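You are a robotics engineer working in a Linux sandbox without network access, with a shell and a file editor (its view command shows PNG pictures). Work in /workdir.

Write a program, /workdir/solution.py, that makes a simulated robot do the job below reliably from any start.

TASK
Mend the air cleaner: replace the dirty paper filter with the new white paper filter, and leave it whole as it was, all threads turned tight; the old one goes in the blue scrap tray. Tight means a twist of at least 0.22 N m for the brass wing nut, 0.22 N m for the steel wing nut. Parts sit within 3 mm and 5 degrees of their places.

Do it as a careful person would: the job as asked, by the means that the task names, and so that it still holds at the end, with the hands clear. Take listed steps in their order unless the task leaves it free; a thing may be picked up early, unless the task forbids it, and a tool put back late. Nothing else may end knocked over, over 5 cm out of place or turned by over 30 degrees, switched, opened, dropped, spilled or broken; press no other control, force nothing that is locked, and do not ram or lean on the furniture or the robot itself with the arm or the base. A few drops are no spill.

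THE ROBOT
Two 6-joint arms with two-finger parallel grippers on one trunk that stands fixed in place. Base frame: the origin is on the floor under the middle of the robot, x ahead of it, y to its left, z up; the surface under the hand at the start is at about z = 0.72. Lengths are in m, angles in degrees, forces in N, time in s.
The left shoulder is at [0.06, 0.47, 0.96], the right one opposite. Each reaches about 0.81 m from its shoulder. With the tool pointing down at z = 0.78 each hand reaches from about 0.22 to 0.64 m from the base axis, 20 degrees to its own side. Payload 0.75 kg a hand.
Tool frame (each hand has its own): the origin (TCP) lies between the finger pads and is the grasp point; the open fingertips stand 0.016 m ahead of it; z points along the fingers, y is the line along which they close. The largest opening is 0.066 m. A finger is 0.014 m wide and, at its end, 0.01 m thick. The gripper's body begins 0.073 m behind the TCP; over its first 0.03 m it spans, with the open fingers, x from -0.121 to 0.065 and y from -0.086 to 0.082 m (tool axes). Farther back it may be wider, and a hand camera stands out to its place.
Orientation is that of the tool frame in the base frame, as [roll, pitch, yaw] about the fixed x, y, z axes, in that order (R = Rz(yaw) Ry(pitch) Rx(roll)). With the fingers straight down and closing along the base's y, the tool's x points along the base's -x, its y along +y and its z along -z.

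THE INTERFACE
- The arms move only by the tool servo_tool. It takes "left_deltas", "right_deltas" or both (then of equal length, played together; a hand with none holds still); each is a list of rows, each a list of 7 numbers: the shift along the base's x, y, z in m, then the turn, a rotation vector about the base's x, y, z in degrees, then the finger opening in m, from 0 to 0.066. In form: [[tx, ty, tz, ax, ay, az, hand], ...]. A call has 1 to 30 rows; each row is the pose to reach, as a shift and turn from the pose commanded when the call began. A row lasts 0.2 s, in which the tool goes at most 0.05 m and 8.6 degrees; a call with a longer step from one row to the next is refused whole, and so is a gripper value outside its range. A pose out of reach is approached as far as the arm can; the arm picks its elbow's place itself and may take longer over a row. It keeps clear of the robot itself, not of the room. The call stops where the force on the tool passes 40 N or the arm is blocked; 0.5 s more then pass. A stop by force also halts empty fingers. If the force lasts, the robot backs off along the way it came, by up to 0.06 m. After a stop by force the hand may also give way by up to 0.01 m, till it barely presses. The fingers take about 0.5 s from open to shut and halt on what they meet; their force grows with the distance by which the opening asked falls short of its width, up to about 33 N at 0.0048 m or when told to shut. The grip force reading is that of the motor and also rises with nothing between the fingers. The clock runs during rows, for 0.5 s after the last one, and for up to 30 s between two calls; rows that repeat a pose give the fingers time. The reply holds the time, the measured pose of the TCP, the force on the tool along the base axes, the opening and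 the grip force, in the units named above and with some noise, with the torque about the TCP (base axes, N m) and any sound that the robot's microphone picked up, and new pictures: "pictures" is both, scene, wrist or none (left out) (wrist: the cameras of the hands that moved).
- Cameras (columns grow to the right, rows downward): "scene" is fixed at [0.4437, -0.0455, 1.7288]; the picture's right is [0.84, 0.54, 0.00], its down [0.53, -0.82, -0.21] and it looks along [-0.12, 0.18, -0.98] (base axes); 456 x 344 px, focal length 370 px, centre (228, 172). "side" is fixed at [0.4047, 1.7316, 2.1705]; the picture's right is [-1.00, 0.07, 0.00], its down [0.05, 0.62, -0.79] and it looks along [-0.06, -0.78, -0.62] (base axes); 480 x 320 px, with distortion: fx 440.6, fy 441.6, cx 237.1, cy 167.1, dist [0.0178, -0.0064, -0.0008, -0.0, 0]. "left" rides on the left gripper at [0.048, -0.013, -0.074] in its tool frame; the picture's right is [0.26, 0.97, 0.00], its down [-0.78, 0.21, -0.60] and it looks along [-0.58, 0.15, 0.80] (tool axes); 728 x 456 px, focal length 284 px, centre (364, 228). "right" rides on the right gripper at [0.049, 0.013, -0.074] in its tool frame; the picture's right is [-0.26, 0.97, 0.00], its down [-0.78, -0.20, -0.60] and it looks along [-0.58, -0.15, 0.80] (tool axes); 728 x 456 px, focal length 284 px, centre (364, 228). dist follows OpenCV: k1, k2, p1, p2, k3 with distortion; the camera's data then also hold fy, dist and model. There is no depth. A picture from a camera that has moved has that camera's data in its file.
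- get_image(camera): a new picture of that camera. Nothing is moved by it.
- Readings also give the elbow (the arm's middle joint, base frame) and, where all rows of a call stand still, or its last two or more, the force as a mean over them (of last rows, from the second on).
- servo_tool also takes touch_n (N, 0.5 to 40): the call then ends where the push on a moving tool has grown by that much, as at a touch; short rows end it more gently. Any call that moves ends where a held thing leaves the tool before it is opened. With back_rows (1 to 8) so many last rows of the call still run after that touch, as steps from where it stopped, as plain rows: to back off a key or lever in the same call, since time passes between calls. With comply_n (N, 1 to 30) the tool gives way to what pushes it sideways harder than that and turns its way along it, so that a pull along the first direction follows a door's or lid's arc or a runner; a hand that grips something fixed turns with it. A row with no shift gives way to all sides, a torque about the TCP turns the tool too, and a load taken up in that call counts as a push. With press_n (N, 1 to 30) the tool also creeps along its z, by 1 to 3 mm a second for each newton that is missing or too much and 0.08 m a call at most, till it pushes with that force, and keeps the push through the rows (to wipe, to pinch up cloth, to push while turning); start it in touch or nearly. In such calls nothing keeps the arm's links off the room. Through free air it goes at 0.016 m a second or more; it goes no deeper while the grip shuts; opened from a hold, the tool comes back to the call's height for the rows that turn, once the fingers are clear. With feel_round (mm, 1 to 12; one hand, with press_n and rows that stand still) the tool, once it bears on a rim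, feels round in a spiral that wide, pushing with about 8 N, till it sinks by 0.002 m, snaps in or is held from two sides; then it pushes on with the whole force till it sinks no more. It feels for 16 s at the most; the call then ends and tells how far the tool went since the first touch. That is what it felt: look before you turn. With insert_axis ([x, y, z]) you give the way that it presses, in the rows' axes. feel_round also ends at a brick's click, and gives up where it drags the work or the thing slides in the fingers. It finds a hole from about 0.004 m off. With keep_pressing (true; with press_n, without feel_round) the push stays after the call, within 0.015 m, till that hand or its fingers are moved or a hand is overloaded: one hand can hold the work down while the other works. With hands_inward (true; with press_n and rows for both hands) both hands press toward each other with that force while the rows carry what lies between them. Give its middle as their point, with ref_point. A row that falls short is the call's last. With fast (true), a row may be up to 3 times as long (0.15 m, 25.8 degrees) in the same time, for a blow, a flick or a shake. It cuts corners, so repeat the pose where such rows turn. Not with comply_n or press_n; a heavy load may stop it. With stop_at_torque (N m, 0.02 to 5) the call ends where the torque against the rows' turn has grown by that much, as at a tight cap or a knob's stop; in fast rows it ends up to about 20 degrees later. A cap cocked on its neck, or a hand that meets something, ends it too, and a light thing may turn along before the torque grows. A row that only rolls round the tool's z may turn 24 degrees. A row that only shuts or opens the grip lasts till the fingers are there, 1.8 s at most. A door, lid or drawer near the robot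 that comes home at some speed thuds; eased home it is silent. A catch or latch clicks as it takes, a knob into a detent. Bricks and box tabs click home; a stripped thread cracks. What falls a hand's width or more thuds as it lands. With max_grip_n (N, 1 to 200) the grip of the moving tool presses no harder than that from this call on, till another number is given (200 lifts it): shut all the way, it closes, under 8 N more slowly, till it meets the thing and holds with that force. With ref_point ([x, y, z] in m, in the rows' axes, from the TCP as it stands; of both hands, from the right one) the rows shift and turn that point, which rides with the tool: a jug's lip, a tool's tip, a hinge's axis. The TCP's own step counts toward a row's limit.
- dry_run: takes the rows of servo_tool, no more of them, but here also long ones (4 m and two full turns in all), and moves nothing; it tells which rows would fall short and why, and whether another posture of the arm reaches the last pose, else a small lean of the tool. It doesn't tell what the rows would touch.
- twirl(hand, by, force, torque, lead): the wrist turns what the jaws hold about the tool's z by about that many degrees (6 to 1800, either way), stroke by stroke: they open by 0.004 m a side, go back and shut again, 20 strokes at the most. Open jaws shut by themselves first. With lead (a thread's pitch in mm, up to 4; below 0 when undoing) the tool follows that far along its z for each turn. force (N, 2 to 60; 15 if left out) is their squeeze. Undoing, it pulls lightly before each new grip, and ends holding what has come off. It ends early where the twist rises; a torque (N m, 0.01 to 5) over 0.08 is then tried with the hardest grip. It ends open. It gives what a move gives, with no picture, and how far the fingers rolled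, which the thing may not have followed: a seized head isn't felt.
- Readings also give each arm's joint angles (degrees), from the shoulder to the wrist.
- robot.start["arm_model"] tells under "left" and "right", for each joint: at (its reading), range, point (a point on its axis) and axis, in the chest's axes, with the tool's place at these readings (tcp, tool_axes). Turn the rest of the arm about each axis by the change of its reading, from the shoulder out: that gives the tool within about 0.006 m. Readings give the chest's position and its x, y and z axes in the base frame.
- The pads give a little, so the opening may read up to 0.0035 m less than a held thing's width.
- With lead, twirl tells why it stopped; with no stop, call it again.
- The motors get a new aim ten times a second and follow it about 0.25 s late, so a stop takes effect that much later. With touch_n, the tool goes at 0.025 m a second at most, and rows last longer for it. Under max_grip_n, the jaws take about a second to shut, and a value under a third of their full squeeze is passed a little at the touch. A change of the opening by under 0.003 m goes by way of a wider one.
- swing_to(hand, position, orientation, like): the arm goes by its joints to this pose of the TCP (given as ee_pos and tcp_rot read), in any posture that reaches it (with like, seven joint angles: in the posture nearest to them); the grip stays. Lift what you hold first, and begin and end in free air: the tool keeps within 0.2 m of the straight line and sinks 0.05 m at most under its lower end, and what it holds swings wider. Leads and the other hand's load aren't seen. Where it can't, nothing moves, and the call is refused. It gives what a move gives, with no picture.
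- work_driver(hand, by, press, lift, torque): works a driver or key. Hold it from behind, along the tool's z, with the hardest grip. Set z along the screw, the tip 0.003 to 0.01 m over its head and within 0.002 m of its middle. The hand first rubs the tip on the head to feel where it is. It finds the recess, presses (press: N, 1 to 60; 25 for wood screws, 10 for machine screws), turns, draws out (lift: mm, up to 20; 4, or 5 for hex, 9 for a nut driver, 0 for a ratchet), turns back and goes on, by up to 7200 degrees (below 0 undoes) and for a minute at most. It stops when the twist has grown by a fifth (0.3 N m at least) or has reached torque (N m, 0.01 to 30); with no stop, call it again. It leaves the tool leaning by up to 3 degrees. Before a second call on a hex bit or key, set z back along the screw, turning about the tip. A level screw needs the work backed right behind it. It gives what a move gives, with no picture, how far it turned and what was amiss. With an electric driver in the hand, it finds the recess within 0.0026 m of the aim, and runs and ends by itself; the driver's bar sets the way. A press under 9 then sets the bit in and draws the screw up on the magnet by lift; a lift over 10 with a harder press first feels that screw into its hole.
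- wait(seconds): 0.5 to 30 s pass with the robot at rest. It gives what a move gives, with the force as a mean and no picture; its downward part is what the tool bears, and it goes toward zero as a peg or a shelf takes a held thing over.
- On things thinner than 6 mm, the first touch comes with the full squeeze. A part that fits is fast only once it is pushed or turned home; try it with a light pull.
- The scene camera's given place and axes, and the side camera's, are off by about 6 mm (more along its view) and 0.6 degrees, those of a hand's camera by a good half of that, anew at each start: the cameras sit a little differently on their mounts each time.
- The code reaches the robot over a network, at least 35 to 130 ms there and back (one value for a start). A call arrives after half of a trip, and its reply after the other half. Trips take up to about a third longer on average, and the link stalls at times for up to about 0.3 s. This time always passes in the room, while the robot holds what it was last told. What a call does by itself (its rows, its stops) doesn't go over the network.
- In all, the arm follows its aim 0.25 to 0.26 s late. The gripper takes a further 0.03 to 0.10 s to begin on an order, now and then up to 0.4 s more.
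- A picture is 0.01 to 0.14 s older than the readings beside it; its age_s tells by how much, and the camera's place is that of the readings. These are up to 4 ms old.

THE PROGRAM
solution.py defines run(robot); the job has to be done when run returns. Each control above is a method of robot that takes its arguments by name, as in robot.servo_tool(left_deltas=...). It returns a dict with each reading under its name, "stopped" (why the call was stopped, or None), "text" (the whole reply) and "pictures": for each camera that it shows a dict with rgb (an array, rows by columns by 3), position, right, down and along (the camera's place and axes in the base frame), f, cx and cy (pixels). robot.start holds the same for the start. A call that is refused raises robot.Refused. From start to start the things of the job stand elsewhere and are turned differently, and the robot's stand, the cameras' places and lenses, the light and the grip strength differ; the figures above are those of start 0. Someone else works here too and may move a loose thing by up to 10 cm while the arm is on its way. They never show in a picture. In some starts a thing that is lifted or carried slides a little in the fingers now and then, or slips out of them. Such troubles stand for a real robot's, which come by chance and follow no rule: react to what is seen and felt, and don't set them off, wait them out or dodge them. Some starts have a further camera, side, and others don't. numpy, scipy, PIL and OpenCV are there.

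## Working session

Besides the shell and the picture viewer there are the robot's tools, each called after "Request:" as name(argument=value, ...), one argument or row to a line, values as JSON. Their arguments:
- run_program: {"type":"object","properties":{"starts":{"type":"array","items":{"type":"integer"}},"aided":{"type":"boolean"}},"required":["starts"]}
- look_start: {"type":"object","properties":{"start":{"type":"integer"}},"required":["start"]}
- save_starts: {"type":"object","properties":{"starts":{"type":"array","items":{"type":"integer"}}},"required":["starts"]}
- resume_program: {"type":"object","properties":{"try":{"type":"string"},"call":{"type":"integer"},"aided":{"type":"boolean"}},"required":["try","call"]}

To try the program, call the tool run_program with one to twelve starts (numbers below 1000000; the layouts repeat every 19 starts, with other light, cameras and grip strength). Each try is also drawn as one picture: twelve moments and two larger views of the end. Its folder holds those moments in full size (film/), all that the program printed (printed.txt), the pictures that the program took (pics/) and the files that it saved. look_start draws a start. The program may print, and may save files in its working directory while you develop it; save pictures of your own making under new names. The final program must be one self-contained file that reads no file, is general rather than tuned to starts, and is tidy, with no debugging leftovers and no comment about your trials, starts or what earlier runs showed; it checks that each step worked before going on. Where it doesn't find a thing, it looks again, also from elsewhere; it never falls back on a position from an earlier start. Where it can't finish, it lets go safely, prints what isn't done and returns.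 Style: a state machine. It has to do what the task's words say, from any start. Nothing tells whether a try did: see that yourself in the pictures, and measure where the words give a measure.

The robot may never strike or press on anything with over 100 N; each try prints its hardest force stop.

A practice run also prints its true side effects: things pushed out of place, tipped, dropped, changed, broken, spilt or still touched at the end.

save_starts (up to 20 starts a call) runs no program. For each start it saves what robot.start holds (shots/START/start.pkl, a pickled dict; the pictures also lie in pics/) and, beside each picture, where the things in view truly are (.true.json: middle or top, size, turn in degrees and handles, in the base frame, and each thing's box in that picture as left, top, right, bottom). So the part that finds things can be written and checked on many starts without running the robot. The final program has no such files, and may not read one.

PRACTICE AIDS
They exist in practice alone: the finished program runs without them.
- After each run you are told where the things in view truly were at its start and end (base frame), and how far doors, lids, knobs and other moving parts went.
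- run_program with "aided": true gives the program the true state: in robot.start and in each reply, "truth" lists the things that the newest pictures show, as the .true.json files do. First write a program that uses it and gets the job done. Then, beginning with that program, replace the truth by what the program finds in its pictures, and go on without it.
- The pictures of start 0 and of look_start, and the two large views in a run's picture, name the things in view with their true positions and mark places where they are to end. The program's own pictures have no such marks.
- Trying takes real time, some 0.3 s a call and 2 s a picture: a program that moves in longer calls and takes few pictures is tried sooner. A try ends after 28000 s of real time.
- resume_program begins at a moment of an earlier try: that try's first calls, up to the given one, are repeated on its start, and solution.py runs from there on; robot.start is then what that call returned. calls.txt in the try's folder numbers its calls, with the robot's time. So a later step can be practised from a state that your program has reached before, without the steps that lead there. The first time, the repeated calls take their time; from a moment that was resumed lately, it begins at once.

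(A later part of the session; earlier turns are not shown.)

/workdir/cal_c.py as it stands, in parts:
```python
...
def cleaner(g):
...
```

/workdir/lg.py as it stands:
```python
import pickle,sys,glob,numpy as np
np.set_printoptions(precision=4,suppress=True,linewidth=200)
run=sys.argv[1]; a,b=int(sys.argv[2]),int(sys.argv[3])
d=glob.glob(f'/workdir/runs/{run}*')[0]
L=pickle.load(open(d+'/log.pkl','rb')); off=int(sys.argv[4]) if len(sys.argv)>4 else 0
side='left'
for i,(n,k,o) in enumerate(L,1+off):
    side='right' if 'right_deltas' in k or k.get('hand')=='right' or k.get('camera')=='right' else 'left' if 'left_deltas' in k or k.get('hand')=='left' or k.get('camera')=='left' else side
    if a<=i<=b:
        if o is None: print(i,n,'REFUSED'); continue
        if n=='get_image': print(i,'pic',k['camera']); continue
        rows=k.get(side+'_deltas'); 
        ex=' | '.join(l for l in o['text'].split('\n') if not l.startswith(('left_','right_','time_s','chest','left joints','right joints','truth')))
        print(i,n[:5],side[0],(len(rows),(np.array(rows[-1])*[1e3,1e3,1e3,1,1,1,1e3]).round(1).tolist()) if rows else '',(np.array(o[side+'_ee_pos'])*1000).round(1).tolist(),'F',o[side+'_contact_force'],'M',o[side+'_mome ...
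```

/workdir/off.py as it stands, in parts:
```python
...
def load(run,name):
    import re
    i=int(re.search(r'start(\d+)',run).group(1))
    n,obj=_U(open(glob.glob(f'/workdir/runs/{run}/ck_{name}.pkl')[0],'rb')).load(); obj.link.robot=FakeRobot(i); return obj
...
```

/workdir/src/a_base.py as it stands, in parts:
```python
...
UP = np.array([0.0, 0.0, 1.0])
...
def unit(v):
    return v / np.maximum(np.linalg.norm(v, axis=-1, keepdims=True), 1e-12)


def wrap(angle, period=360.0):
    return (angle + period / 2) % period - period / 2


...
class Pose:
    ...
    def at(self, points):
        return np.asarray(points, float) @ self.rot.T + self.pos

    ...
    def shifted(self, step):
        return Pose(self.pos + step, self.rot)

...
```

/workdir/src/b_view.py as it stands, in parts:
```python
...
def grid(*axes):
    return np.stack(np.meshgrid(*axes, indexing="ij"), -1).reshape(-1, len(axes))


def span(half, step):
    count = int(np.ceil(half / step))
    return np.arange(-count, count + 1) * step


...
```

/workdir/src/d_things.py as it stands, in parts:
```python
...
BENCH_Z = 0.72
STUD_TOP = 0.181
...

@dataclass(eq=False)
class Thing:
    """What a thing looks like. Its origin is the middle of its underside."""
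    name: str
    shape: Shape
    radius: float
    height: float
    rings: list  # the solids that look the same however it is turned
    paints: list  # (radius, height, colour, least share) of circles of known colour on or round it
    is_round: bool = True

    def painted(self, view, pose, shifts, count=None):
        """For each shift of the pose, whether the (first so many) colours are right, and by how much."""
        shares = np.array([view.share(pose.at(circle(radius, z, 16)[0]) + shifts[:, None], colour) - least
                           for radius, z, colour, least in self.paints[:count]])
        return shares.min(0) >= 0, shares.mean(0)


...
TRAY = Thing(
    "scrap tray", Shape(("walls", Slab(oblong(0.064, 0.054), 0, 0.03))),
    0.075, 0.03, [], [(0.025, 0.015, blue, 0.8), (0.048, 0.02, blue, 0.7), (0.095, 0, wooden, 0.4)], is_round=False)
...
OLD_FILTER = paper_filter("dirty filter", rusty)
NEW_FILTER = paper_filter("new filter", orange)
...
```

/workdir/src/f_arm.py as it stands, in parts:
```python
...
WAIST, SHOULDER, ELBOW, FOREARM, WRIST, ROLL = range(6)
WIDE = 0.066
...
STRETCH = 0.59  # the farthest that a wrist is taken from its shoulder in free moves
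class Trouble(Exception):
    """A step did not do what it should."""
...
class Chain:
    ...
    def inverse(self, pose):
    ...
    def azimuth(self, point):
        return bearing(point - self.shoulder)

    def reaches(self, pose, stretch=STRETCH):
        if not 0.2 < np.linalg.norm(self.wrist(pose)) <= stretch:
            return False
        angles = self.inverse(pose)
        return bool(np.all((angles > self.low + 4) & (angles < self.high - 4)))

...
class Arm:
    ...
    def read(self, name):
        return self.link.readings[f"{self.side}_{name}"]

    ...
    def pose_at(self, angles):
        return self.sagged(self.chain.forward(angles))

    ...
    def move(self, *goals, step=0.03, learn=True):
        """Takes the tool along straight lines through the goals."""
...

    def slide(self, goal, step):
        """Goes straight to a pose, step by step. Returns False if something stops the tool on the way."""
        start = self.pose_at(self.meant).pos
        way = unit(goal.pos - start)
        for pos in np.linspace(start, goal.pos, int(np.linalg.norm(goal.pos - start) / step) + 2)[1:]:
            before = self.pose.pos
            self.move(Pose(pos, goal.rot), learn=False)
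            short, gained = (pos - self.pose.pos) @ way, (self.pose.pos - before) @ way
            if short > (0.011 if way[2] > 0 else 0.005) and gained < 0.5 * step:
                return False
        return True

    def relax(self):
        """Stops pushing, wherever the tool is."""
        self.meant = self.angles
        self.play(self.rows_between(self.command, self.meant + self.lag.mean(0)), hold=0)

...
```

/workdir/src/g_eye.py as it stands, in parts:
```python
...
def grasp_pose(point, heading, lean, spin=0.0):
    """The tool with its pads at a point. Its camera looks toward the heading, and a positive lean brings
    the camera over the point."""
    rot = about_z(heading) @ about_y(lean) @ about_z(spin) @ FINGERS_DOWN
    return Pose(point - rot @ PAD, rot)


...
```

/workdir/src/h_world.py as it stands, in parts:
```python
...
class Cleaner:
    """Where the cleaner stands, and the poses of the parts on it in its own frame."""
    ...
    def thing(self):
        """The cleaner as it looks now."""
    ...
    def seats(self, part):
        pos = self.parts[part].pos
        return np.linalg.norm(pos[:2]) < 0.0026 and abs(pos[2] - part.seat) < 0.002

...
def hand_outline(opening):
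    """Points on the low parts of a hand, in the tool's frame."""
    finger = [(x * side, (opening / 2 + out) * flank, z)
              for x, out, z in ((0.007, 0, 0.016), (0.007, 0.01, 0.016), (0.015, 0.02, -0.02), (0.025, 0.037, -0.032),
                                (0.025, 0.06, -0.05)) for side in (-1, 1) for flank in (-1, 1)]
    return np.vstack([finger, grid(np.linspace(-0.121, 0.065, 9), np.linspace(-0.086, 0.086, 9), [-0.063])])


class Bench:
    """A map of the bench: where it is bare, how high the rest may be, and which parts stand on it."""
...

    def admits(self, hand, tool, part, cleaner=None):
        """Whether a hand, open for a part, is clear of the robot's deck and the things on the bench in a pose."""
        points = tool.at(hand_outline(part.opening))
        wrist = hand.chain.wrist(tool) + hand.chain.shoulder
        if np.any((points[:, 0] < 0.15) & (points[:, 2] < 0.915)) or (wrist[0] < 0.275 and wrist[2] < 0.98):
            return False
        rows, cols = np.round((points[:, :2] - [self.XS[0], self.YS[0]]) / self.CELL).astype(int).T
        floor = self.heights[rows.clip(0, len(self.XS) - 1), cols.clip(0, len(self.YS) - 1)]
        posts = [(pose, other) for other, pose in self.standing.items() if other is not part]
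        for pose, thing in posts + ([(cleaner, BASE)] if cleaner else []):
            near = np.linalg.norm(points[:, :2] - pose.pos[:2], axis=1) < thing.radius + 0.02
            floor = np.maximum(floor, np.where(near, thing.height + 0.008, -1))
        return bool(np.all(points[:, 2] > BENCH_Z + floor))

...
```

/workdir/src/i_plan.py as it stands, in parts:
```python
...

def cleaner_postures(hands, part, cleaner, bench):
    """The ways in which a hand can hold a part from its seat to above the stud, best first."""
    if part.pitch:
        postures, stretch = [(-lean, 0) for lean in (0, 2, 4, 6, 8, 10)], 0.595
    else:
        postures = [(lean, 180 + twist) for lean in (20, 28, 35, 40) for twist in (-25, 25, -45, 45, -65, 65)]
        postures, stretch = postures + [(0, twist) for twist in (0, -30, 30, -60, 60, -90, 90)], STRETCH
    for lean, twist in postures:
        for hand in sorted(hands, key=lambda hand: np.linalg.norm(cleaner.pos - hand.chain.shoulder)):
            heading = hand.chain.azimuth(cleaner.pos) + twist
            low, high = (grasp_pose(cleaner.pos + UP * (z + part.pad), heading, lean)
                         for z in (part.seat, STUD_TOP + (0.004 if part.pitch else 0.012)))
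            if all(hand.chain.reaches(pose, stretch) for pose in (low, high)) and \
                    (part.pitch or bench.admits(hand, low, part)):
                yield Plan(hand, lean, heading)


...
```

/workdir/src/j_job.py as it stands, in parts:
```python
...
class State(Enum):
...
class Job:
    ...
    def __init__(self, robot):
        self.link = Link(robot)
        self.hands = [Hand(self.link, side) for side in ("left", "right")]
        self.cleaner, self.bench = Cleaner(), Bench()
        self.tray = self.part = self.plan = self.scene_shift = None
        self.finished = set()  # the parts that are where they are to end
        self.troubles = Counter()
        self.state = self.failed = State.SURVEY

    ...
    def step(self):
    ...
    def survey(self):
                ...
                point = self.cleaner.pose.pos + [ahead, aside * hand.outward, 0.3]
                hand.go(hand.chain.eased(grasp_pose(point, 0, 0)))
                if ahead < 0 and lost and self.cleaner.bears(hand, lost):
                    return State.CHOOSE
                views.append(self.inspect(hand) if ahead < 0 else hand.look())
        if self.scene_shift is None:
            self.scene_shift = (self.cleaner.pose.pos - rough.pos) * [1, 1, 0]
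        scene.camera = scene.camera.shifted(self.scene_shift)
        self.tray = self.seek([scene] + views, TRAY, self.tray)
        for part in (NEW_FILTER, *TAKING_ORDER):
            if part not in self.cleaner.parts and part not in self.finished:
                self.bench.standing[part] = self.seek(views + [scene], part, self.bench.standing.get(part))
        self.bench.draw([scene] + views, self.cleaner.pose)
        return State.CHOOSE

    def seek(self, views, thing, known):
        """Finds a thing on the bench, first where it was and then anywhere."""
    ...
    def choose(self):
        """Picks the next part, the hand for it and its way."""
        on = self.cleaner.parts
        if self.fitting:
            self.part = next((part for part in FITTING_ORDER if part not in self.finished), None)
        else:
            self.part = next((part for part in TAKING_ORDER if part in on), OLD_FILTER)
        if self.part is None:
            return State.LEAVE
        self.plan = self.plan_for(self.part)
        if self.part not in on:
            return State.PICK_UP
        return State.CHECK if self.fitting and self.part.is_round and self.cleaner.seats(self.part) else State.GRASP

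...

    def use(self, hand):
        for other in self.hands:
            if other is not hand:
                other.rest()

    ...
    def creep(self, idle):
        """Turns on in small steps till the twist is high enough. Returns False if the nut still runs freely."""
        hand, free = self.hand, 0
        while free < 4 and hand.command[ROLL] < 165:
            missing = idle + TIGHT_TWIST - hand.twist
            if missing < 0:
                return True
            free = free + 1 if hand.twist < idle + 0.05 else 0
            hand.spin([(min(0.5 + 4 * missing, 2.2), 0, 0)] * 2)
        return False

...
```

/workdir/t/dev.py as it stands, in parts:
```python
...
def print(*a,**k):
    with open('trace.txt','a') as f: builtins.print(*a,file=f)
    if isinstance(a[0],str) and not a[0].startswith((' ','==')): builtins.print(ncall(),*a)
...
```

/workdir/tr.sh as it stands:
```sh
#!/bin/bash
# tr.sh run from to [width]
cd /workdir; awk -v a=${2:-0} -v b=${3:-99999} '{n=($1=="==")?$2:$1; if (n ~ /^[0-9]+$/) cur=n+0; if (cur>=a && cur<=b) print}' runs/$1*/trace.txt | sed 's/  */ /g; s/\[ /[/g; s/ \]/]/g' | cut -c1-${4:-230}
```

```bash
cd /workdir; cat > tq.sh <<'EOF'
#!/bin/bash
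# compact trace: truth lines reduced to the parts on the stud
cd /workdir; ./tr.sh $1 $2 $3 400 | grep -v ' turn False' | python3 -c "
import sys,re
for l in sys.stdin:
    l=l.rstrip()
    if l.startswith(' T '):
        k=[x.strip() for x in l[3:].split('|') if '@' in x]
        if k and '$4'!='n': print('    T',' | '.join(k))
    else: print(re.sub(r'site \[.*?\] y\S+ sag \[.*?\] ','',l).replace('array','')[:200])"
EOF
chmod +x tq.sh; ./tq.sh 028_start0 225 350; ./tq.sh 028_start6 240 362 n
```

```text
 230 slide False off [-0.2 -1. 17.2] F [-8.0, 17.1, 10.8] h -0.9
 232 grip (0.046,) w 0.0455 f 0.1
 234 bench (([309.5, -51.5, 716.]), 33) 0.89 T brass [310 -51] z0 t0 y36.0 | base [0.405, 0.05] y-90.0
== 234 CHOOSE brass wing nut sim 463 real 897
 plan right lean 28 heading -149 spot [0.3945 -0.1428 0.724] -161
== 234 GRASP dirty filter sim 463 real 897
 239 inspect ok dirty[-0.7 -0.5 63.2] 0.93 0.96 d0.9
    T dirty@[0 0] z66 t0
 241 inspect ok dirty[-0.8 -0.6 64.3] 0.93 0.98 d0.98
    T dirty@[0 0] z66 t0
 243 inspect ok dirty[-0.9 -0.6 64.8] 0.92 0.96 d0.88
    T dirty@[0 0] z66 t0
 243 trim 0 rounds left [0. 0. 0.]
 246 slide True off [-0.8 0.3 -0.9] F [1.2, 4.5, 3.7]
 254 trim 8 rounds left [1.8 0. 0.3]
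 255 grip (0, 16) w 0.0448 f 15.3
== 256 LIFT_OFF dirty filter sim 503 real 954
 257 inspect ok HELD [-0.9 -1.2 65.3] tilt [-0.1 0.6] hold [-25.1 -1.2 54.] H0.91/1 0.91 0.9
    T dirty@[0 0] z66 t0
 276 slide True off [1.1 -0.3 -3.4] F [-0.9, -1.4, -7.3] h 189.5
 277 hold [-24.9 -0.7 53.8] ax [27.4 0.8] w 0.0448 H0.94/1 T dirty@[3 -2] z191 t1 | base [0.405, 0.05] y-90.0
== 277 SET_DOWN dirty filter sim 524 real 989
 279 hold [-24.8 -1.1 54.1] ax [27.2 1.1] w 0.0439 H0.98/1 T dirty [391 -134] z61 t0 | base [0.405, 0.05] y-90.0
 286 slide False off [1.1 1.8 16.9] F [-3.5, -3.4, 9.6] h 4.5
 288 grip (0.066,) w 0.0655 f 0.0
 290 bench (([395.8, -140.5, 720.4]), 0) 0.86 T dirty [389 -131] z4 t0 | base [0.405, 0.05] y-90.0
== 290 CHOOSE dirty filter sim 540 real 1017
 plan left lean 20 heading 104 spot [0.4048 0.3223 0.72] 132
== 290 PICK_UP new filter sim 540 real 1017
 295 bench (([395.2, 321. , 717.4]), 0) 0.96 T white [397 321] z0 t0 | base [0.405, 0.05] y-90.0
 297 bench (([394.7, 320. , 717.9]), 0) 0.97 T white [397 321] z0 t0 | base [0.405, 0.05] y-90.0
 299 bench (([394.6, 320. , 718.3]), 0) 0.94 T white [397 321] z0 t0 | base [0.405, 0.05] y-90.0
 299 trim 0 rounds left [0.4 0.6 1.]
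 302 slide True off [0.7 0.4 -0.3] F [1.3, 0.4, 3.3]
 303 trim 1 rounds left [0.9 0.3 0.1]
 304 grip (0, 16) w 0.0443 f 15.8
 307 hold [-15.2 -0.2 58.1] ax [19.4 0.1] w 0.0443 H0.95/1 T white [399 317] z35 t1 | base [0.405, 0.05] y-90.0
== 307 PUT_ON new filter sim 564 real 1047
 309 inspect ok HELD [34.5 -101.3 204.6] tilt [0.4 0.1] hold [-15.2 -0.4 58.] H0.94/1 0.85 0.85
 311 inspect ok HELD [3.6 0.4 202.7] tilt [-0.4 -0.] hold [-15.1 -0.4 58.2] H0.9/1 0.97 1.0
    T white@[1 -4] z203 t1
 318 slide True off [-0.4 0.2 -1.9] F [2.0, -1.7, 3.1] h 153.0
 319 inspect ok HELD [-0.3 0.4 152.1] tilt [0.1 -0.] hold [-14.9 -0.4 58.2] H0.92/1 0.99 0.99
    T white@[1 -1] z153 t0
 323 slide True off [-0.8 0.2 -2.1] F [1.2, -1.5, 3.4] h 129.9
 324 inspect ok HELD [-0.5 -0.5 129.9] tilt [0.3 0.] hold [-14.9 -0.4 58.2] H0.9/1 1.0 1.0
    T white@[0 0] z131 t1
 326 inspect ok HELD [-0.3 -0.3 127.] tilt [0.3 -0.] hold [-15. -0.4 58.3] H0.9/1 1.0 1.0
    T white@[0 -1] z128 t1
 333 trim 7 rounds left [1.9 0.4 0.1]
 334 dip F [-4.1, 3.0, 2.4] h 114.5 at [-1.2 -1.8 171.5]
 340 slide True off [-0.8 0.5 -1.4] F [1.6, -1.4, 3.8] h 74.6
 345 slide False off [0.1 -0.3 5.8] F [-2.8, 4.6, 12.8] h 64.8
 347 grip (0.066,) w 0.0656 f 0.1
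== 348 CHECK new filter sim 610 real 1128
 349 inspect ok new f[-0.1 0.1 65.4] 0.93 0.95 n0.94
    T white@[0 0] z66 t0
== 349 CHOOSE new filter sim 610 real 1133
CHOOSE: no hand can take the brass wing nut between the cleaner and the bench
 plan left lean 20 heading 104 spot [0.4048 0.3223 0.72] 132
== 349 RECOVER brass wing nut sim 610 real 1133
 243 slide True off [0.8 -0.1 1.5] F [-0.6, 0.1, -5.3] h 194.5
 244 hold [-0.3 0. 21.6] ax [-3.4 0.4] w 0.0146 H0.83/1 T brass@[1 1] z194 t3 y28.0 | base [0.406, -0.05] y-90.0
== 244 SET_DOWN brass wing nut sim 484 real 948
 246 hold [0.6 0.2 19.7] ax [-3. 0.5] w 0.0146 H0.91/1 T brass [327 -363] z57 t3 y15.0 | base [0.406, -0.05] y-90.0
 255 slide TROUBLE off [4.8 2.6 16.5] F [-0.2, 0.5, 5.5] h -4.6
SET_DOWN: the right arm stopped: stopped in row 2 (right hand): the force on the tool passed its limit at 43 N (the readings are from after the stop); the commanded pose is now the measured one
== 255 RECOVER brass wing nut sim 498 real 974
== 255 SET_DOWN brass wing nut sim 498 real 974
 257 hold [0.4 -0.2 17.4] ax [-3.2 0.6] w 0.0146 H0.96/1 T brass [329 -362] z68 t1 y15.0 | base [0.406, -0.05] y-90.0
 259 slide False off [6.7 2.8 43.4] F [-6.7, -1.7, 3.0] h 22.3
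 261 grip (0.046,) w 0.0455 f 0.1
 263 bench (([332.4, -362. , 720.7]), 13) 0.92 T brass [332 -361] z0 t0 y14.0 | base [0.406, -0.05] y-90.0
== 263 CHOOSE brass wing nut sim 507 real 988
 plan right lean 20 heading -155 spot [0.3966 -0.255 0.724] -172
== 263 GRASP dirty filter sim 507 real 988
 266 inspect ok dirty[-0.7 0.1 63.] 0.96 0.98 d0.97
 268 inspect ok dirty[-0.7 0.2 64.5] 0.97 0.97 d0.98
 270 inspect ok dirty[-0.7 0.3 64.9] 0.97 1.0 d0.92
 276 trim 6 rounds left [3.4 0.6 0.1]
 279 slide True off [2.6 1. 2.5] F [1.2, 1.7, 3.5]
 285 trim 6 rounds left [1.1 0.2 0.5]
 286 grip (0, 16) w 0.0443 f 16.0
== 287 LIFT_OFF dirty filter sim 545 real 1040
 288 inspect ok HELD [-0.9 0.1 67.2] tilt [0. 0.4] hold [-16.9 2. 57.4] H0.98/1 0.97 0.98
 307 slide True off [4.1 1.7 0.4] F [-0.1, 0.8, -6.3] h 193.4
 308 hold [-16.9 2. 57.3] ax [17.7 -1.9] w 0.0443 H0.97/1 T dirty@[4 3] z194 t0 | base [0.406, -0.05] y-90.0
== 308 SET_DOWN dirty filter sim 565 real 1078
 310 hold [-17. 1.9 57.4] ax [17.8 -1.8] w 0.0443 H0.96/1 T dirty [398 -250] z64 t1 | base [0.406, -0.05] y-90.0
 318 slide False off [2.4 2.7 17.9] F [-1.1, 0.7, 11.4] h 2.8
 320 grip (0.066,) w 0.0656 f 0.1
 322 bench (([398. , -251.7, 721.6]), 0) 0.98 T dirty [397 -248] z4 t0 | base [0.406, -0.05] y-90.0
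== 322 CHOOSE dirty filter sim 582 real 1106
 plan left lean 28 heading 99 spot [0.3556 0.2156 0.72] 114
== 322 PICK_UP new filter sim 582 real 1106
 327 bench (([362.2, 212.4, 723.4]), 0) 0.81 T white [361 213] z0 t0 | base [0.406, -0.05] y-90.0
 329 bench (([391.5, 261. , 719.9]), 0) 0.96 T white [391 261] z0 t0 | base [0.406, -0.05] y-90.0
 331 bench (([395.6, 260.6, 720.6]), 0) 0.93 T white [391 261] z0 t0 | base [0.406, -0.05] y-90.0
 333 bench (([395. , 260.5, 720.6]), 0) 0.91 T white [391 261] z0 t0 | base [0.406, -0.05] y-90.0
 336 trim 3 rounds left [2.1 0.3 0.4]
 339 slide True off [2.3 -1.6 1.2] F [-6.9, 4.3, 4.7]
 341 trim 2 rounds left [0.2 0.4 0.]
 342 grip (0, 16) w 0.0445 f 15.3
PICK_UP: the left arm stopped: stopped in row 4 (left hand): the held thing left the tool; the commanded pose is now the measured one
== 344 RECOVER new filter sim 613 real 1146
 346 grip (0.066,) w 0.066 f 0.0
== 347 SURVEY new filter sim 617 real 1150
 352 inspect None new f[0. 0. 66.] 0.6 0.42 0.44 0.45 0.45 0.33 0.47 0.46 0.48
 352 bears new filter False
 353 inspect ok 0.91 0.92
 358 inspect None new f[0. 0. 66.] 0.56 0.46 0.57 0.39 0.44 0.42 0.48 0.4 0.46
 358 bears new filter False
 359 inspect ok 0.9 0.9
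 361 seek scrap tray TROUBLE 0.3 0.46 0.43 0.25 0.33 0.42 0.38 0.3 0.33 0.24 0.25
SURVEY: the scrap tray is not to be seen
== 361 RECOVER new filter sim 641 real 1197
```

```bash
cd /workdir; python3 lg.py 028_start6 245 260 | cut -c1-150; python3 lg.py 028_start6 342 345 | cut -c1-250; grep -h "slide False\|slide TROUBLE" runs/028*/trace.txt | sed 's/  */ /g'
```

```text
245 servo r (19, [-84.4, -314.3, -169.1, -1.6, 2.8, -13.5, 0.0]) [326.5, -364.4, 798.4] F [1.3, 1.6, 4.6] M 0.04 w 0.0146 32.7 t 488.4 
246 pic right
247 servo r (4, [7.6, 2.7, -39.8, 0.1, -0.3, -0.0, 0.0]) [329.6, -364.3, 757.0] F [-6.1, -0.6, 5.1] M 0.07 w 0.0146 32.5 t 490.2 
248 servo r (2, [2.8, 0.8, -2.1, -0.0, 0.1, -0.0, 0.0]) [332.0, -363.5, 754.5] F [-5.6, -2.3, 4.5] M 0.08 w 0.0146 33.0 t 491.1 
249 servo r (2, [-5.7, -2.2, -5.4, -0.2, 0.6, -0.0, 0.0]) [330.9, -363.9, 751.0] F [2.4, 0.7, 4.9] M 0.04 w 0.0146 33.0 t 492.1 
250 servo r (2, [-0.4, -0.2, -3.7, -0.0, -0.0, -0.0, 0.0]) [330.1, -363.7, 747.3] F [1.3, -0.6, 4.3] M 0.11 w 0.0146 33.3 t 493.1 
251 servo r (2, [-0.9, 0.9, -3.7, -0.0, -0.0, 0.2, 0.0]) [328.8, -363.9, 743.1] F [1.2, -1.0, 4.9] M 0.01 w 0.0146 32.6 t 494.1 
252 servo r (2, [-0.4, -0.2, -3.7, -0.0, -0.0, -0.0, 0.0]) [328.6, -363.8, 740.6] F [-1.0, -2.4, 10.0] M 0.03 w 0.0146 32.4 t 495.1 
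253 servo r (2, [-0.5, -0.1, -3.7, -0.0, -0.0, 0.0, 0.0]) [329.0, -363.6, 739.3] F [-2.8, -2.2, 19.1] M 0.03 w 0.0147 33.1 t 496.0 
254 servo r (2, [-0.4, -0.2, -3.7, -0.0, -0.0, -0.0, 0.0]) [329.7, -363.1, 736.3] F [-3.0, -3.2, 21.2] M 0.02 w 0.0147 33.3 t 497.0 
255 servo r (2, [-0.3, -0.0, -3.7, 0.0, -0.0, 0.0, 0.0]) [329.7, -363.0, 736.2] F [-0.2, 0.5, 5.5] M 0.05 w 0.0147 32.6 t 498.5 stops so far: 1, the h
256 servo r (3, [5.1, 0.8, 75.4, 0.8, -2.1, -0.4, 0.0]) [329.9, -363.1, 804.6] F [-1.1, 1.6, -7.3] M -0.04 w 0.0146 32.7 t 499.7 stops so far: 1, the 
257 pic right
258 servo r (5, [-4.4, -1.0, -55.5, -0.4, 1.7, -0.1, 0.0]) [329.3, -363.9, 759.8] F [-5.6, -2.3, 4.7] M 0.02 w 0.0146 32.9 t 501.7 stops so far: 1, th
259 servo r (2, [1.3, 0.4, 2.0, -0.3, 0.9, 0.1, 0.0]) [331.2, -362.6, 760.8] F [-6.7, -1.7, 3.0] M 0.04 w 0.0146 33.0 t 502.6 stops so far: 1, the har
260 servo r (1, [4.6, 2.5, 10.7, 0.9, -2.1, -0.2, 0.0]) [332.7, -362.0, 763.1] F [2.9, 1.6, -6.4] M 0.05 w 0.0146 33.0 t 503.4 stops so far: 1, the ha
342 servo l (2, [0.0, 0.0, 0.0, 0.0, 0.0, 0.0, 0.0]) [394.9, 261.7, 782.9] F [-1.8, 1.6, 4.0] M -0.14 w 0.0445 15.3 t 610.3 stops so far: 1, the hardest at 43 N
343 servo l (1, [3.9, -2.2, 7.5, -0.7, -1.1, -0.0, 0.0]) [394.7, 262.1, 782.7] F [-3.5, 1.1, -0.9] M 0.05 w 0.0445 15.3 t 611.1 stops so far: 1, the hardest at 43 N
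344 servo l (4, [5.1, -1.4, 40.1, -0.6, -1.3, 0.1, 0.0]) [397.4, 260.2, 814.9] F [-0.9, 0.3, 0.3] M 0.0 w 0.015 0.1 t 613.3 stops so far: 1, the hardest at 43 N | stopped in row 4 (left hand): the held thing left the tool; the commanded pose is now t
345 servo l (1, [5.7, -2.7, 10.0, -0.7, -1.3, 0.1, 0.0]) [397.2, 260.7, 814.7] F [-1.4, 1.0, -6.5] M 0.02 w 0.0 25.6 t 614.1 stops so far: 1, the hardest at 43 N
 71 slide False off [ 2.7 -2.3 18.5] F [-8.9, 7.1, 13.2] h 0.2
 117 slide False off [ 2.3 -1.2 18.1] F [-8.1, 6.2, 7.7] h -0.3
 164 slide False off [ 2.1 0.2 17.7] F [-6.8, 4.6, 13.1] h 0.3
 230 slide False off [-0.2 -1. 17.2] F [-8.0, 17.1, 10.8] h -0.9
 286 slide False off [ 1.1 1.8 16.9] F [-3.5, -3.4, 9.6] h 4.5
 345 slide False off [ 0.1 -0.3 5.8] F [-2.8, 4.6, 12.8] h 64.8
 73 slide False off [ 4.5 -1.8 19.2] F [-12.6, 11.0, 14.4] h 1.2
 119 slide False off [ 2.4 -1. 19.8] F [-3.5, 2.2, 15.4] h 0.7
 165 slide False off [ 0.2 0.5 16.4] F [-11.7, 12.5, 10.0] h -2.4
 234 slide False off [ 2. 0.2 13.8] F [-15.6, 3.5, 35.3] h -4.5
 280 slide False off [-0.2 -0.6 17. ] F [-4.3, 11.5, 9.9] h 2.6
 77 slide False off [ 3.5 1.3 21.3] F [-13.9, -10.4, 7.4] h 0.5
 125 slide False off [ 3.6 0.6 18.5] F [0.9, 0.5, 11.5] h -0.7
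 180 slide False off [ 3. 3.3 20. ] F [-5.9, -13.5, 6.6] h 1.3
 255 slide TROUBLE off [ 4.8 2.6 16.5] F [-0.2, 0.5, 5.5] h -4.6
 259 slide False off [ 6.7 2.8 43.4] F [-6.7, -1.7, 3.0] h 22.3
 318 slide False off [ 2.4 2.7 17.9] F [-1.1, 0.7, 11.4] h 2.8
```

```bash
cd /workdir; cat > x.py <<'EOF'
import pickle,glob,numpy as np
np.set_printoptions(precision=1,suppress=True,linewidth=200)
for d in sorted(glob.glob('runs/028*')):
    L=pickle.load(open(d+'/log.pkl','rb')); last={}; seq=[]; seqs=[]
    for i,(n,k,o) in enumerate(L,1):
        if not o or n=='get_image': continue
        for s in ('left','right'):
            z=o[s+'_ee_pos'][2]
            if s+'_deltas' in k:
                r=k[s+'_deltas']
                if len(r)==2 and abs(r[-1][2])>0.002 and abs(r[-1][5])<5 and o[s+'_gripper_force']>5: seq.append((i,round((z-last[s])*1000),round(o[s+'_contact_force'][2])))
                elif seq: seqs.append(seq); seq=[]
            last[s]=z
    for q in seqs:
        if len(q)>3: print(d[-6:],q[0][0],' '.join(f'{a}:{b}' for _,a,b in q))
EOF
python3 x.py
```

```text
start0 66 -3:4 -4:3 -4:5 -4:4 -2:7 0:13
start0 89 1:-6 5:-7 6:-8 7:-7 7:-7 7:-8 7:-8 7:-7 7:-7 6:-7 7:-8 7:-6 6:-7 7:-7 7:-7 7:-6 7:-7 7:-7 7:-6
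start0 112 -5:3 -5:3 -2:3 -4:5 0:8 0:8
start0 139 7:-1 8:-7 7:-6 7:-7 8:-7 7:-7 7:-6 7:-7 7:-7 7:-6 7:-6 7:-6 6:-6 8:-7 7:-5
start0 159 -3:3 -4:4 -5:4 -3:5 0:9 -1:13
start0 212 1:-4 9:0 3:-7 6:-8 7:-7 6:-7 7:-8 6:-8 8:-7
start0 225 -3:4 -5:4 -4:4 -4:4 -1:8 0:11
start0 258 1:-4 10:-7 6:-7 7:-7 7:-7 7:-6 5:-7 7:-7 7:-7 7:-6 6:-7 7:-6 7:-7 7:-8 7:-7 7:-6 6:-7 6:-7 8:-7
start0 281 -2:4 -5:5 -4:4 -5:4 -1:8 -1:10
start0 313 -8:4 -6:4 -5:4 -6:4 -6:4 -6:3 -7:4 -4:4 -6:4 -5:3 -3:4
start0 335 -7:4 -7:3 -7:4 -6:4 -7:4 -7:4 -4:3 -3:4 -3:8 0:12 0:13
start5 70 -4:4 -1:7 0:11 0:14
start5 91 6:-8 7:-7 7:-7 6:-8 7:-8 6:-6 6:-8 7:-8 7:-7 7:-7 6:-8 7:-7 6:-6 7:-8 7:-6 7:-8 7:-8 6:-7 6:-7
start5 114 -4:4 -4:4 -4:4 -1:8 0:13 0:15
start5 141 7:-7 7:-7 7:-8 7:-7 7:-7 8:-6 7:-7 6:-8 6:-6 7:-7 7:-7 7:-5 8:-7 6:-6 7:-6
start5 162 -2:2 -4:4 0:8 0:10
start5 213 8:-6 5:-7 7:-7 6:-6 7:-7 6:-6 7:-6 7:-6 6:-7
start5 227 -4:4 -4:4 -3:4 -4:6 0:15 -2:20 -3:25 0:35
start5 251 8:-5 5:-8 7:-8 8:-8 6:-7 8:-7 7:-7 6:-8 7:-7 7:-7 7:-8 7:-8 7:-6 7:-6 6:-6 7:-7 7:-7 6:-7 7:-7
start5 276 -6:3 -6:3 -1:3 -1:6 0:10
start5 309 -7:4 -6:3 -6:4 -6:4 -6:4 -5:5 -6:4 -6:4 -6:4 -6:4 -4:4
start5 325 -5:4 -7:5 -5:4 -8:5 -6:4 -7:4 -5:4 -3:3 -2:8 0:13 -2:14
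start6 74 -2:-3 -6:3 -3:4 0:7
start6 97 7:-5 6:-8 5:-7 8:-7 6:-7 7:-6 7:-7 7:-7 7:-7 6:-7 7:-6 6:-7 7:-7 6:-6 7:-7 7:-7 5:-7 8:-7 6:-7
start6 120 -4:3 -5:2 -4:4 -4:4 0:9 0:12
start6 156 9:1 8:-5 7:-6 7:-6 6:-7 7:-7 7:-6 7:-6 7:-6 7:-6 7:-6 7:-6 7:-5 6:-7 7:-6
start6 175 -4:4 0:4 -4:4 -3:3 -2:5 0:7
start6 235 3:-2 9:-7 8:-6 6:-7 7:-6 9:-6 7:-5 6:-6 7:-5
start6 248 -3:4 -3:5 -4:4 -4:5 -2:10 -1:19 -3:21 0:6
start6 289 4:-7 5:-7 7:-8 6:-8 6:-7 6:-7 8:-8 8:-7 6:-8 10:-7 8:-6 6:-7 7:-6 6:-6 7:-6 7:-7 7:-6 7:-6 6:-6
start6 312 1:1 -6:4 -3:4 -4:4 -4:4 -3:7 0:11
```

```bash
cd /workdir; cat > ed.py <<'EOF'
def sub(f,a,b,n=1):
    s=open(f).read(); assert s.count(a)>=1,(f,a); open(f,'w').write(s.replace(a,b) if n==0 else s.replace(a,b,n))
def between(f,a,b,new):
    s=open(f).read(); i=s.index(a); k=s.index(b,i) if b else len(s); open(f,'w').write(s[:i]+new+s[k:])
A,B,C,D,F,G,H,I,J=['src/'+n+'.py' for n in 'a_base b_view c_fingers d_things f_arm g_eye h_world i_plan j_job'.split()]
EOF
python3 - <<'EOF'
from ed import *
between(F,"    def slide(","    def relax",'''    def slide(self, goal, step, push=8.0):
        """Goes straight up or down to a pose, step by step. Returns False if the tool meets something on the way.
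        The push at which it gives up includes the joints' friction, which is higher on the way up."""
        start = self.pose_at(self.meant).pos
        way = unit(goal.pos - start)
        push += 7 * (way[2] > 0)
        for pos in np.linspace(start, goal.pos, int(np.linalg.norm(goal.pos - start) / step) + 2)[1:]:
            before = self.pose.pos
            self.move(Pose(pos, goal.rot), learn=False)
            force, slowed = -way[2] * self.read("contact_force")[2], (self.pose.pos - before) @ way < 0.5 * step
            if force > (push if slowed else push + 5) or (pos - self.pose.pos) @ way > 0.02:
                return False
        return True

''')
between(I,"@dataclass","def cleaner_postures",'''@dataclass
class Stop:
    """A place at which a hand takes or leaves a part: a spot on the bench, or the cleaner."""
    heading: float
    spot: np.ndarray = None


@dataclass
class Plan:
    """How one hand carries a part from one stop to another."""
    hand: Hand
    lean: float
    take: Stop
    leave: Stop


''')
between(I,"def cleaner_postures",None,'''class Planner:
    """Finds hands, leans, headings and spots that are within reach and clear of everything."""

    def __init__(self, hands, cleaner, bench):
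        self.hands, self.cleaner, self.bench = hands, cleaner, bench

    def at_cleaner(self, part):
        """The hands and leans in which a part can be held from its seat to above the stud, best first,
        each with its stop."""
        if part.pitch:
            postures, stretch = [(-lean, 0) for lean in (0, 2, 4, 6, 8, 10)], 0.595
        else:
            postures = [(lean, 180 + twist) for lean in (20, 28, 35, 40) for twist in (-25, 25, -45, 45, -65, 65)]
            postures, stretch = postures + [(0, twist) for twist in (0, -30, 30, -60, 60, -90, 90)], STRETCH
        foot, found = self.cleaner.pose.pos, {}
        for lean, twist in postures:
            for hand in sorted(self.hands, key=lambda hand: np.linalg.norm(foot - hand.chain.shoulder)):
                heading = hand.chain.azimuth(foot) + twist
                low, high = (grasp_pose(foot + UP * (z + part.pad), heading, lean)
                             for z in (part.seat, STUD_TOP + (0.004 if part.pitch else 0.012)))
                if all(hand.chain.reaches(pose, stretch) for pose in (low, high)) and \\
                        (part.pitch or self.bench.admits(hand, low, part)):
                    found.setdefault((hand, lean), Stop(heading))
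        return found

    def at_bench(self, hand, lean, part, spots, yaw=None, margin=0.02):
        """The first of some spots at which a hand can hold a part, along its wings if their yaw is given."""
        near = np.linalg.norm((spots - hand.chain.shoulder)[:, :2], axis=1) < 0.58 + abs(lean) / 300
        for spot in spots[near][:120]:
            usual = hand.chain.azimuth(spot) + (155 if lean > 0 else 0)
            if yaw is None:
                headings = sorted(usual + span(165, 15), key=lambda heading: abs(heading - usual))
            else:
                ends = sorted((yaw, yaw + 180), key=lambda heading: abs(wrap(heading - usual)))
                headings = [end + twist for twist in (0, -8, 8, -16, 16) for end in ends]
            for heading in headings:
                low = grasp_pose(spot + UP * part.pad, heading, lean)
                if all(hand.chain.reaches(low.shifted(UP * z), 0.6 - margin) for z in (-0.01, 0.06)) and \\
                        abs(hand.chain.inverse(low)[ROLL]) < 160 and \\
                        self.bench.admits(hand, low, part, self.cleaner.pose, margin):
                    return Stop(heading, spot)
        return None

    def where_it_stands(self, hand, lean, part):
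        pose = self.bench.standing[part]
        spots, yaw = np.array([[*pose.pos[:2], BENCH_Z]]), None if part.is_round else pose.yaw
        return self.at_bench(hand, lean, part, spots, yaw) or self.at_bench(hand, lean, part, spots, yaw, 0.008)

    def off_cleaner(self, part, spots):
        for (hand, lean), take in self.at_cleaner(part).items():
            if leave := self.at_bench(hand, lean, part, spots):
                return Plan(hand, lean, take, leave)
        return None

    def onto_cleaner(self, part):
        for (hand, lean), leave in self.at_cleaner(part).items():
            if take := self.where_it_stands(hand, lean, part):
                return Plan(hand, lean, take, leave)
        return None

    def along_bench(self, part, spots):
        for lean in (20, 0, 30, -20, -35):
            for hand in self.hands:
                take = self.where_it_stands(hand, lean, part)
                if leave := take and self.at_bench(hand, lean, part, spots):
                    return Plan(hand, lean, take, leave)
        return None

    def handing_over(self, part, spots, takers):
        """A way to bring a part to one of the spots at which one of some hands, each with its lean, can hold it."""
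        for spot in spots[:150]:
            if any(self.at_bench(hand, lean, part, spot[None]) for hand, lean in takers):
                if plan := self.along_bench(part, spot[None]):
                    return plan
        return None
''')
sub(H,"def admits(self, hand, tool, part, cleaner=None):","def admits(self, hand, tool, part, cleaner=None, margin=0.02):")
sub(H,"< thing.radius + 0.02","< thing.radius + margin")
sub(J,"        self.cleaner, self.bench = Cleaner(), Bench()\n","        self.cleaner, self.bench = Cleaner(), Bench()\n        self.planner = Planner(self.hands, self.cleaner, self.bench)\n")
sub(J,"        self.tray = self.seek([scene] + views, TRAY, self.tray)\n","        if not self.fitting:\n            self.tray = self.seek([scene] + views, TRAY, self.tray)\n")
between(J,"        self.plan = self.plan_for(self.part)","    def use(",'''        if self.fitting and self.part in on and self.part.is_round and self.cleaner.seats(self.part):
            return State.CHECK
        self.plan = self.plan_for(self.part) or self.plan_round_about(self.part)
        if self.plan is None:
            raise Trouble(f"no hand can take the {self.part.name} to its next place")
        return State.GRASP if self.part in on else State.PICK_UP

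    def spots_for(self, part):
        if part is OLD_FILTER:
            return self.tray.at(grid([0, -0.012, 0.012], [0, -0.012, 0.012], [0.004]))
        return self.bench.spots(part, self.cleaner.pose, self.kept_free())

    def plan_for(self, part):
        """The direct way for a part, if there is one."""
        if part is OLD_FILTER and part in self.bench.standing:
            return self.planner.along_bench(part, self.spots_for(part))
        if part in self.bench.standing:
            return self.planner.onto_cleaner(part)
        plan = self.planner.off_cleaner(part, self.spots_for(part))
        return plan.reversed_from_cleaner() if plan and self.fitting else plan

    def plan_round_about(self, part):
        """A way to a spot from which another hand, or the same in another posture, can take a part on."""
        spots = self.bench.spots(part, self.cleaner.pose, np.zeros((0, 3)))
        takers = list(self.planner.at_cleaner(part))
        if part is OLD_FILTER:
            takers = [(hand, lean) for hand in self.hands for lean in (20, 30, 0)
                      if self.planner.at_bench(hand, lean, part, self.spots_for(part))]
        return self.planner.handing_over(part, spots, takers)

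    def kept_free(self):
        """Points that the hands will need for the two filters while the other parts stand on the bench."""
        points = np.zeros((0, 3))
        for part in (OLD_FILTER, NEW_FILTER):
            plan = part not in self.finished and part is not self.part and self.plan_for(part)
            for stop in (plan.take, plan.leave) if plan else ():
                if stop.spot is not None:
                    tool = grasp_pose(stop.spot + UP * part.pad, stop.heading, plan.lean)
                    points = np.vstack([points, tool.at(hand_outline(WIDE))])
        return points

''')
EOF
grep -n "plan\.\(heading\|spot\)" src/j_job.py
```

```text
231:        self.take_hold(self.cleaner.place_of(self.part), self.see_on_cleaner, self.plan.heading)
239:        self.take_hold(self.bench.standing[part], self.see_on_bench, self.plan.spot_heading)
365:        rot = grasp_pose(np.zeros(3), plan.heading, plan.lean).rot
407:        rot = grasp_pose(np.zeros(3), plan.spot_heading, plan.lean).rot
408:        hand.go(hand.carrying(plan.spot + UP * 0.055, rot))
410:        hand.move(hand.carrying(plan.spot + UP * 0.015, rot), step=0.015)
411:        if hand.slide(hand.carrying(plan.spot - UP * 0.02, rot), 0.004):
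```

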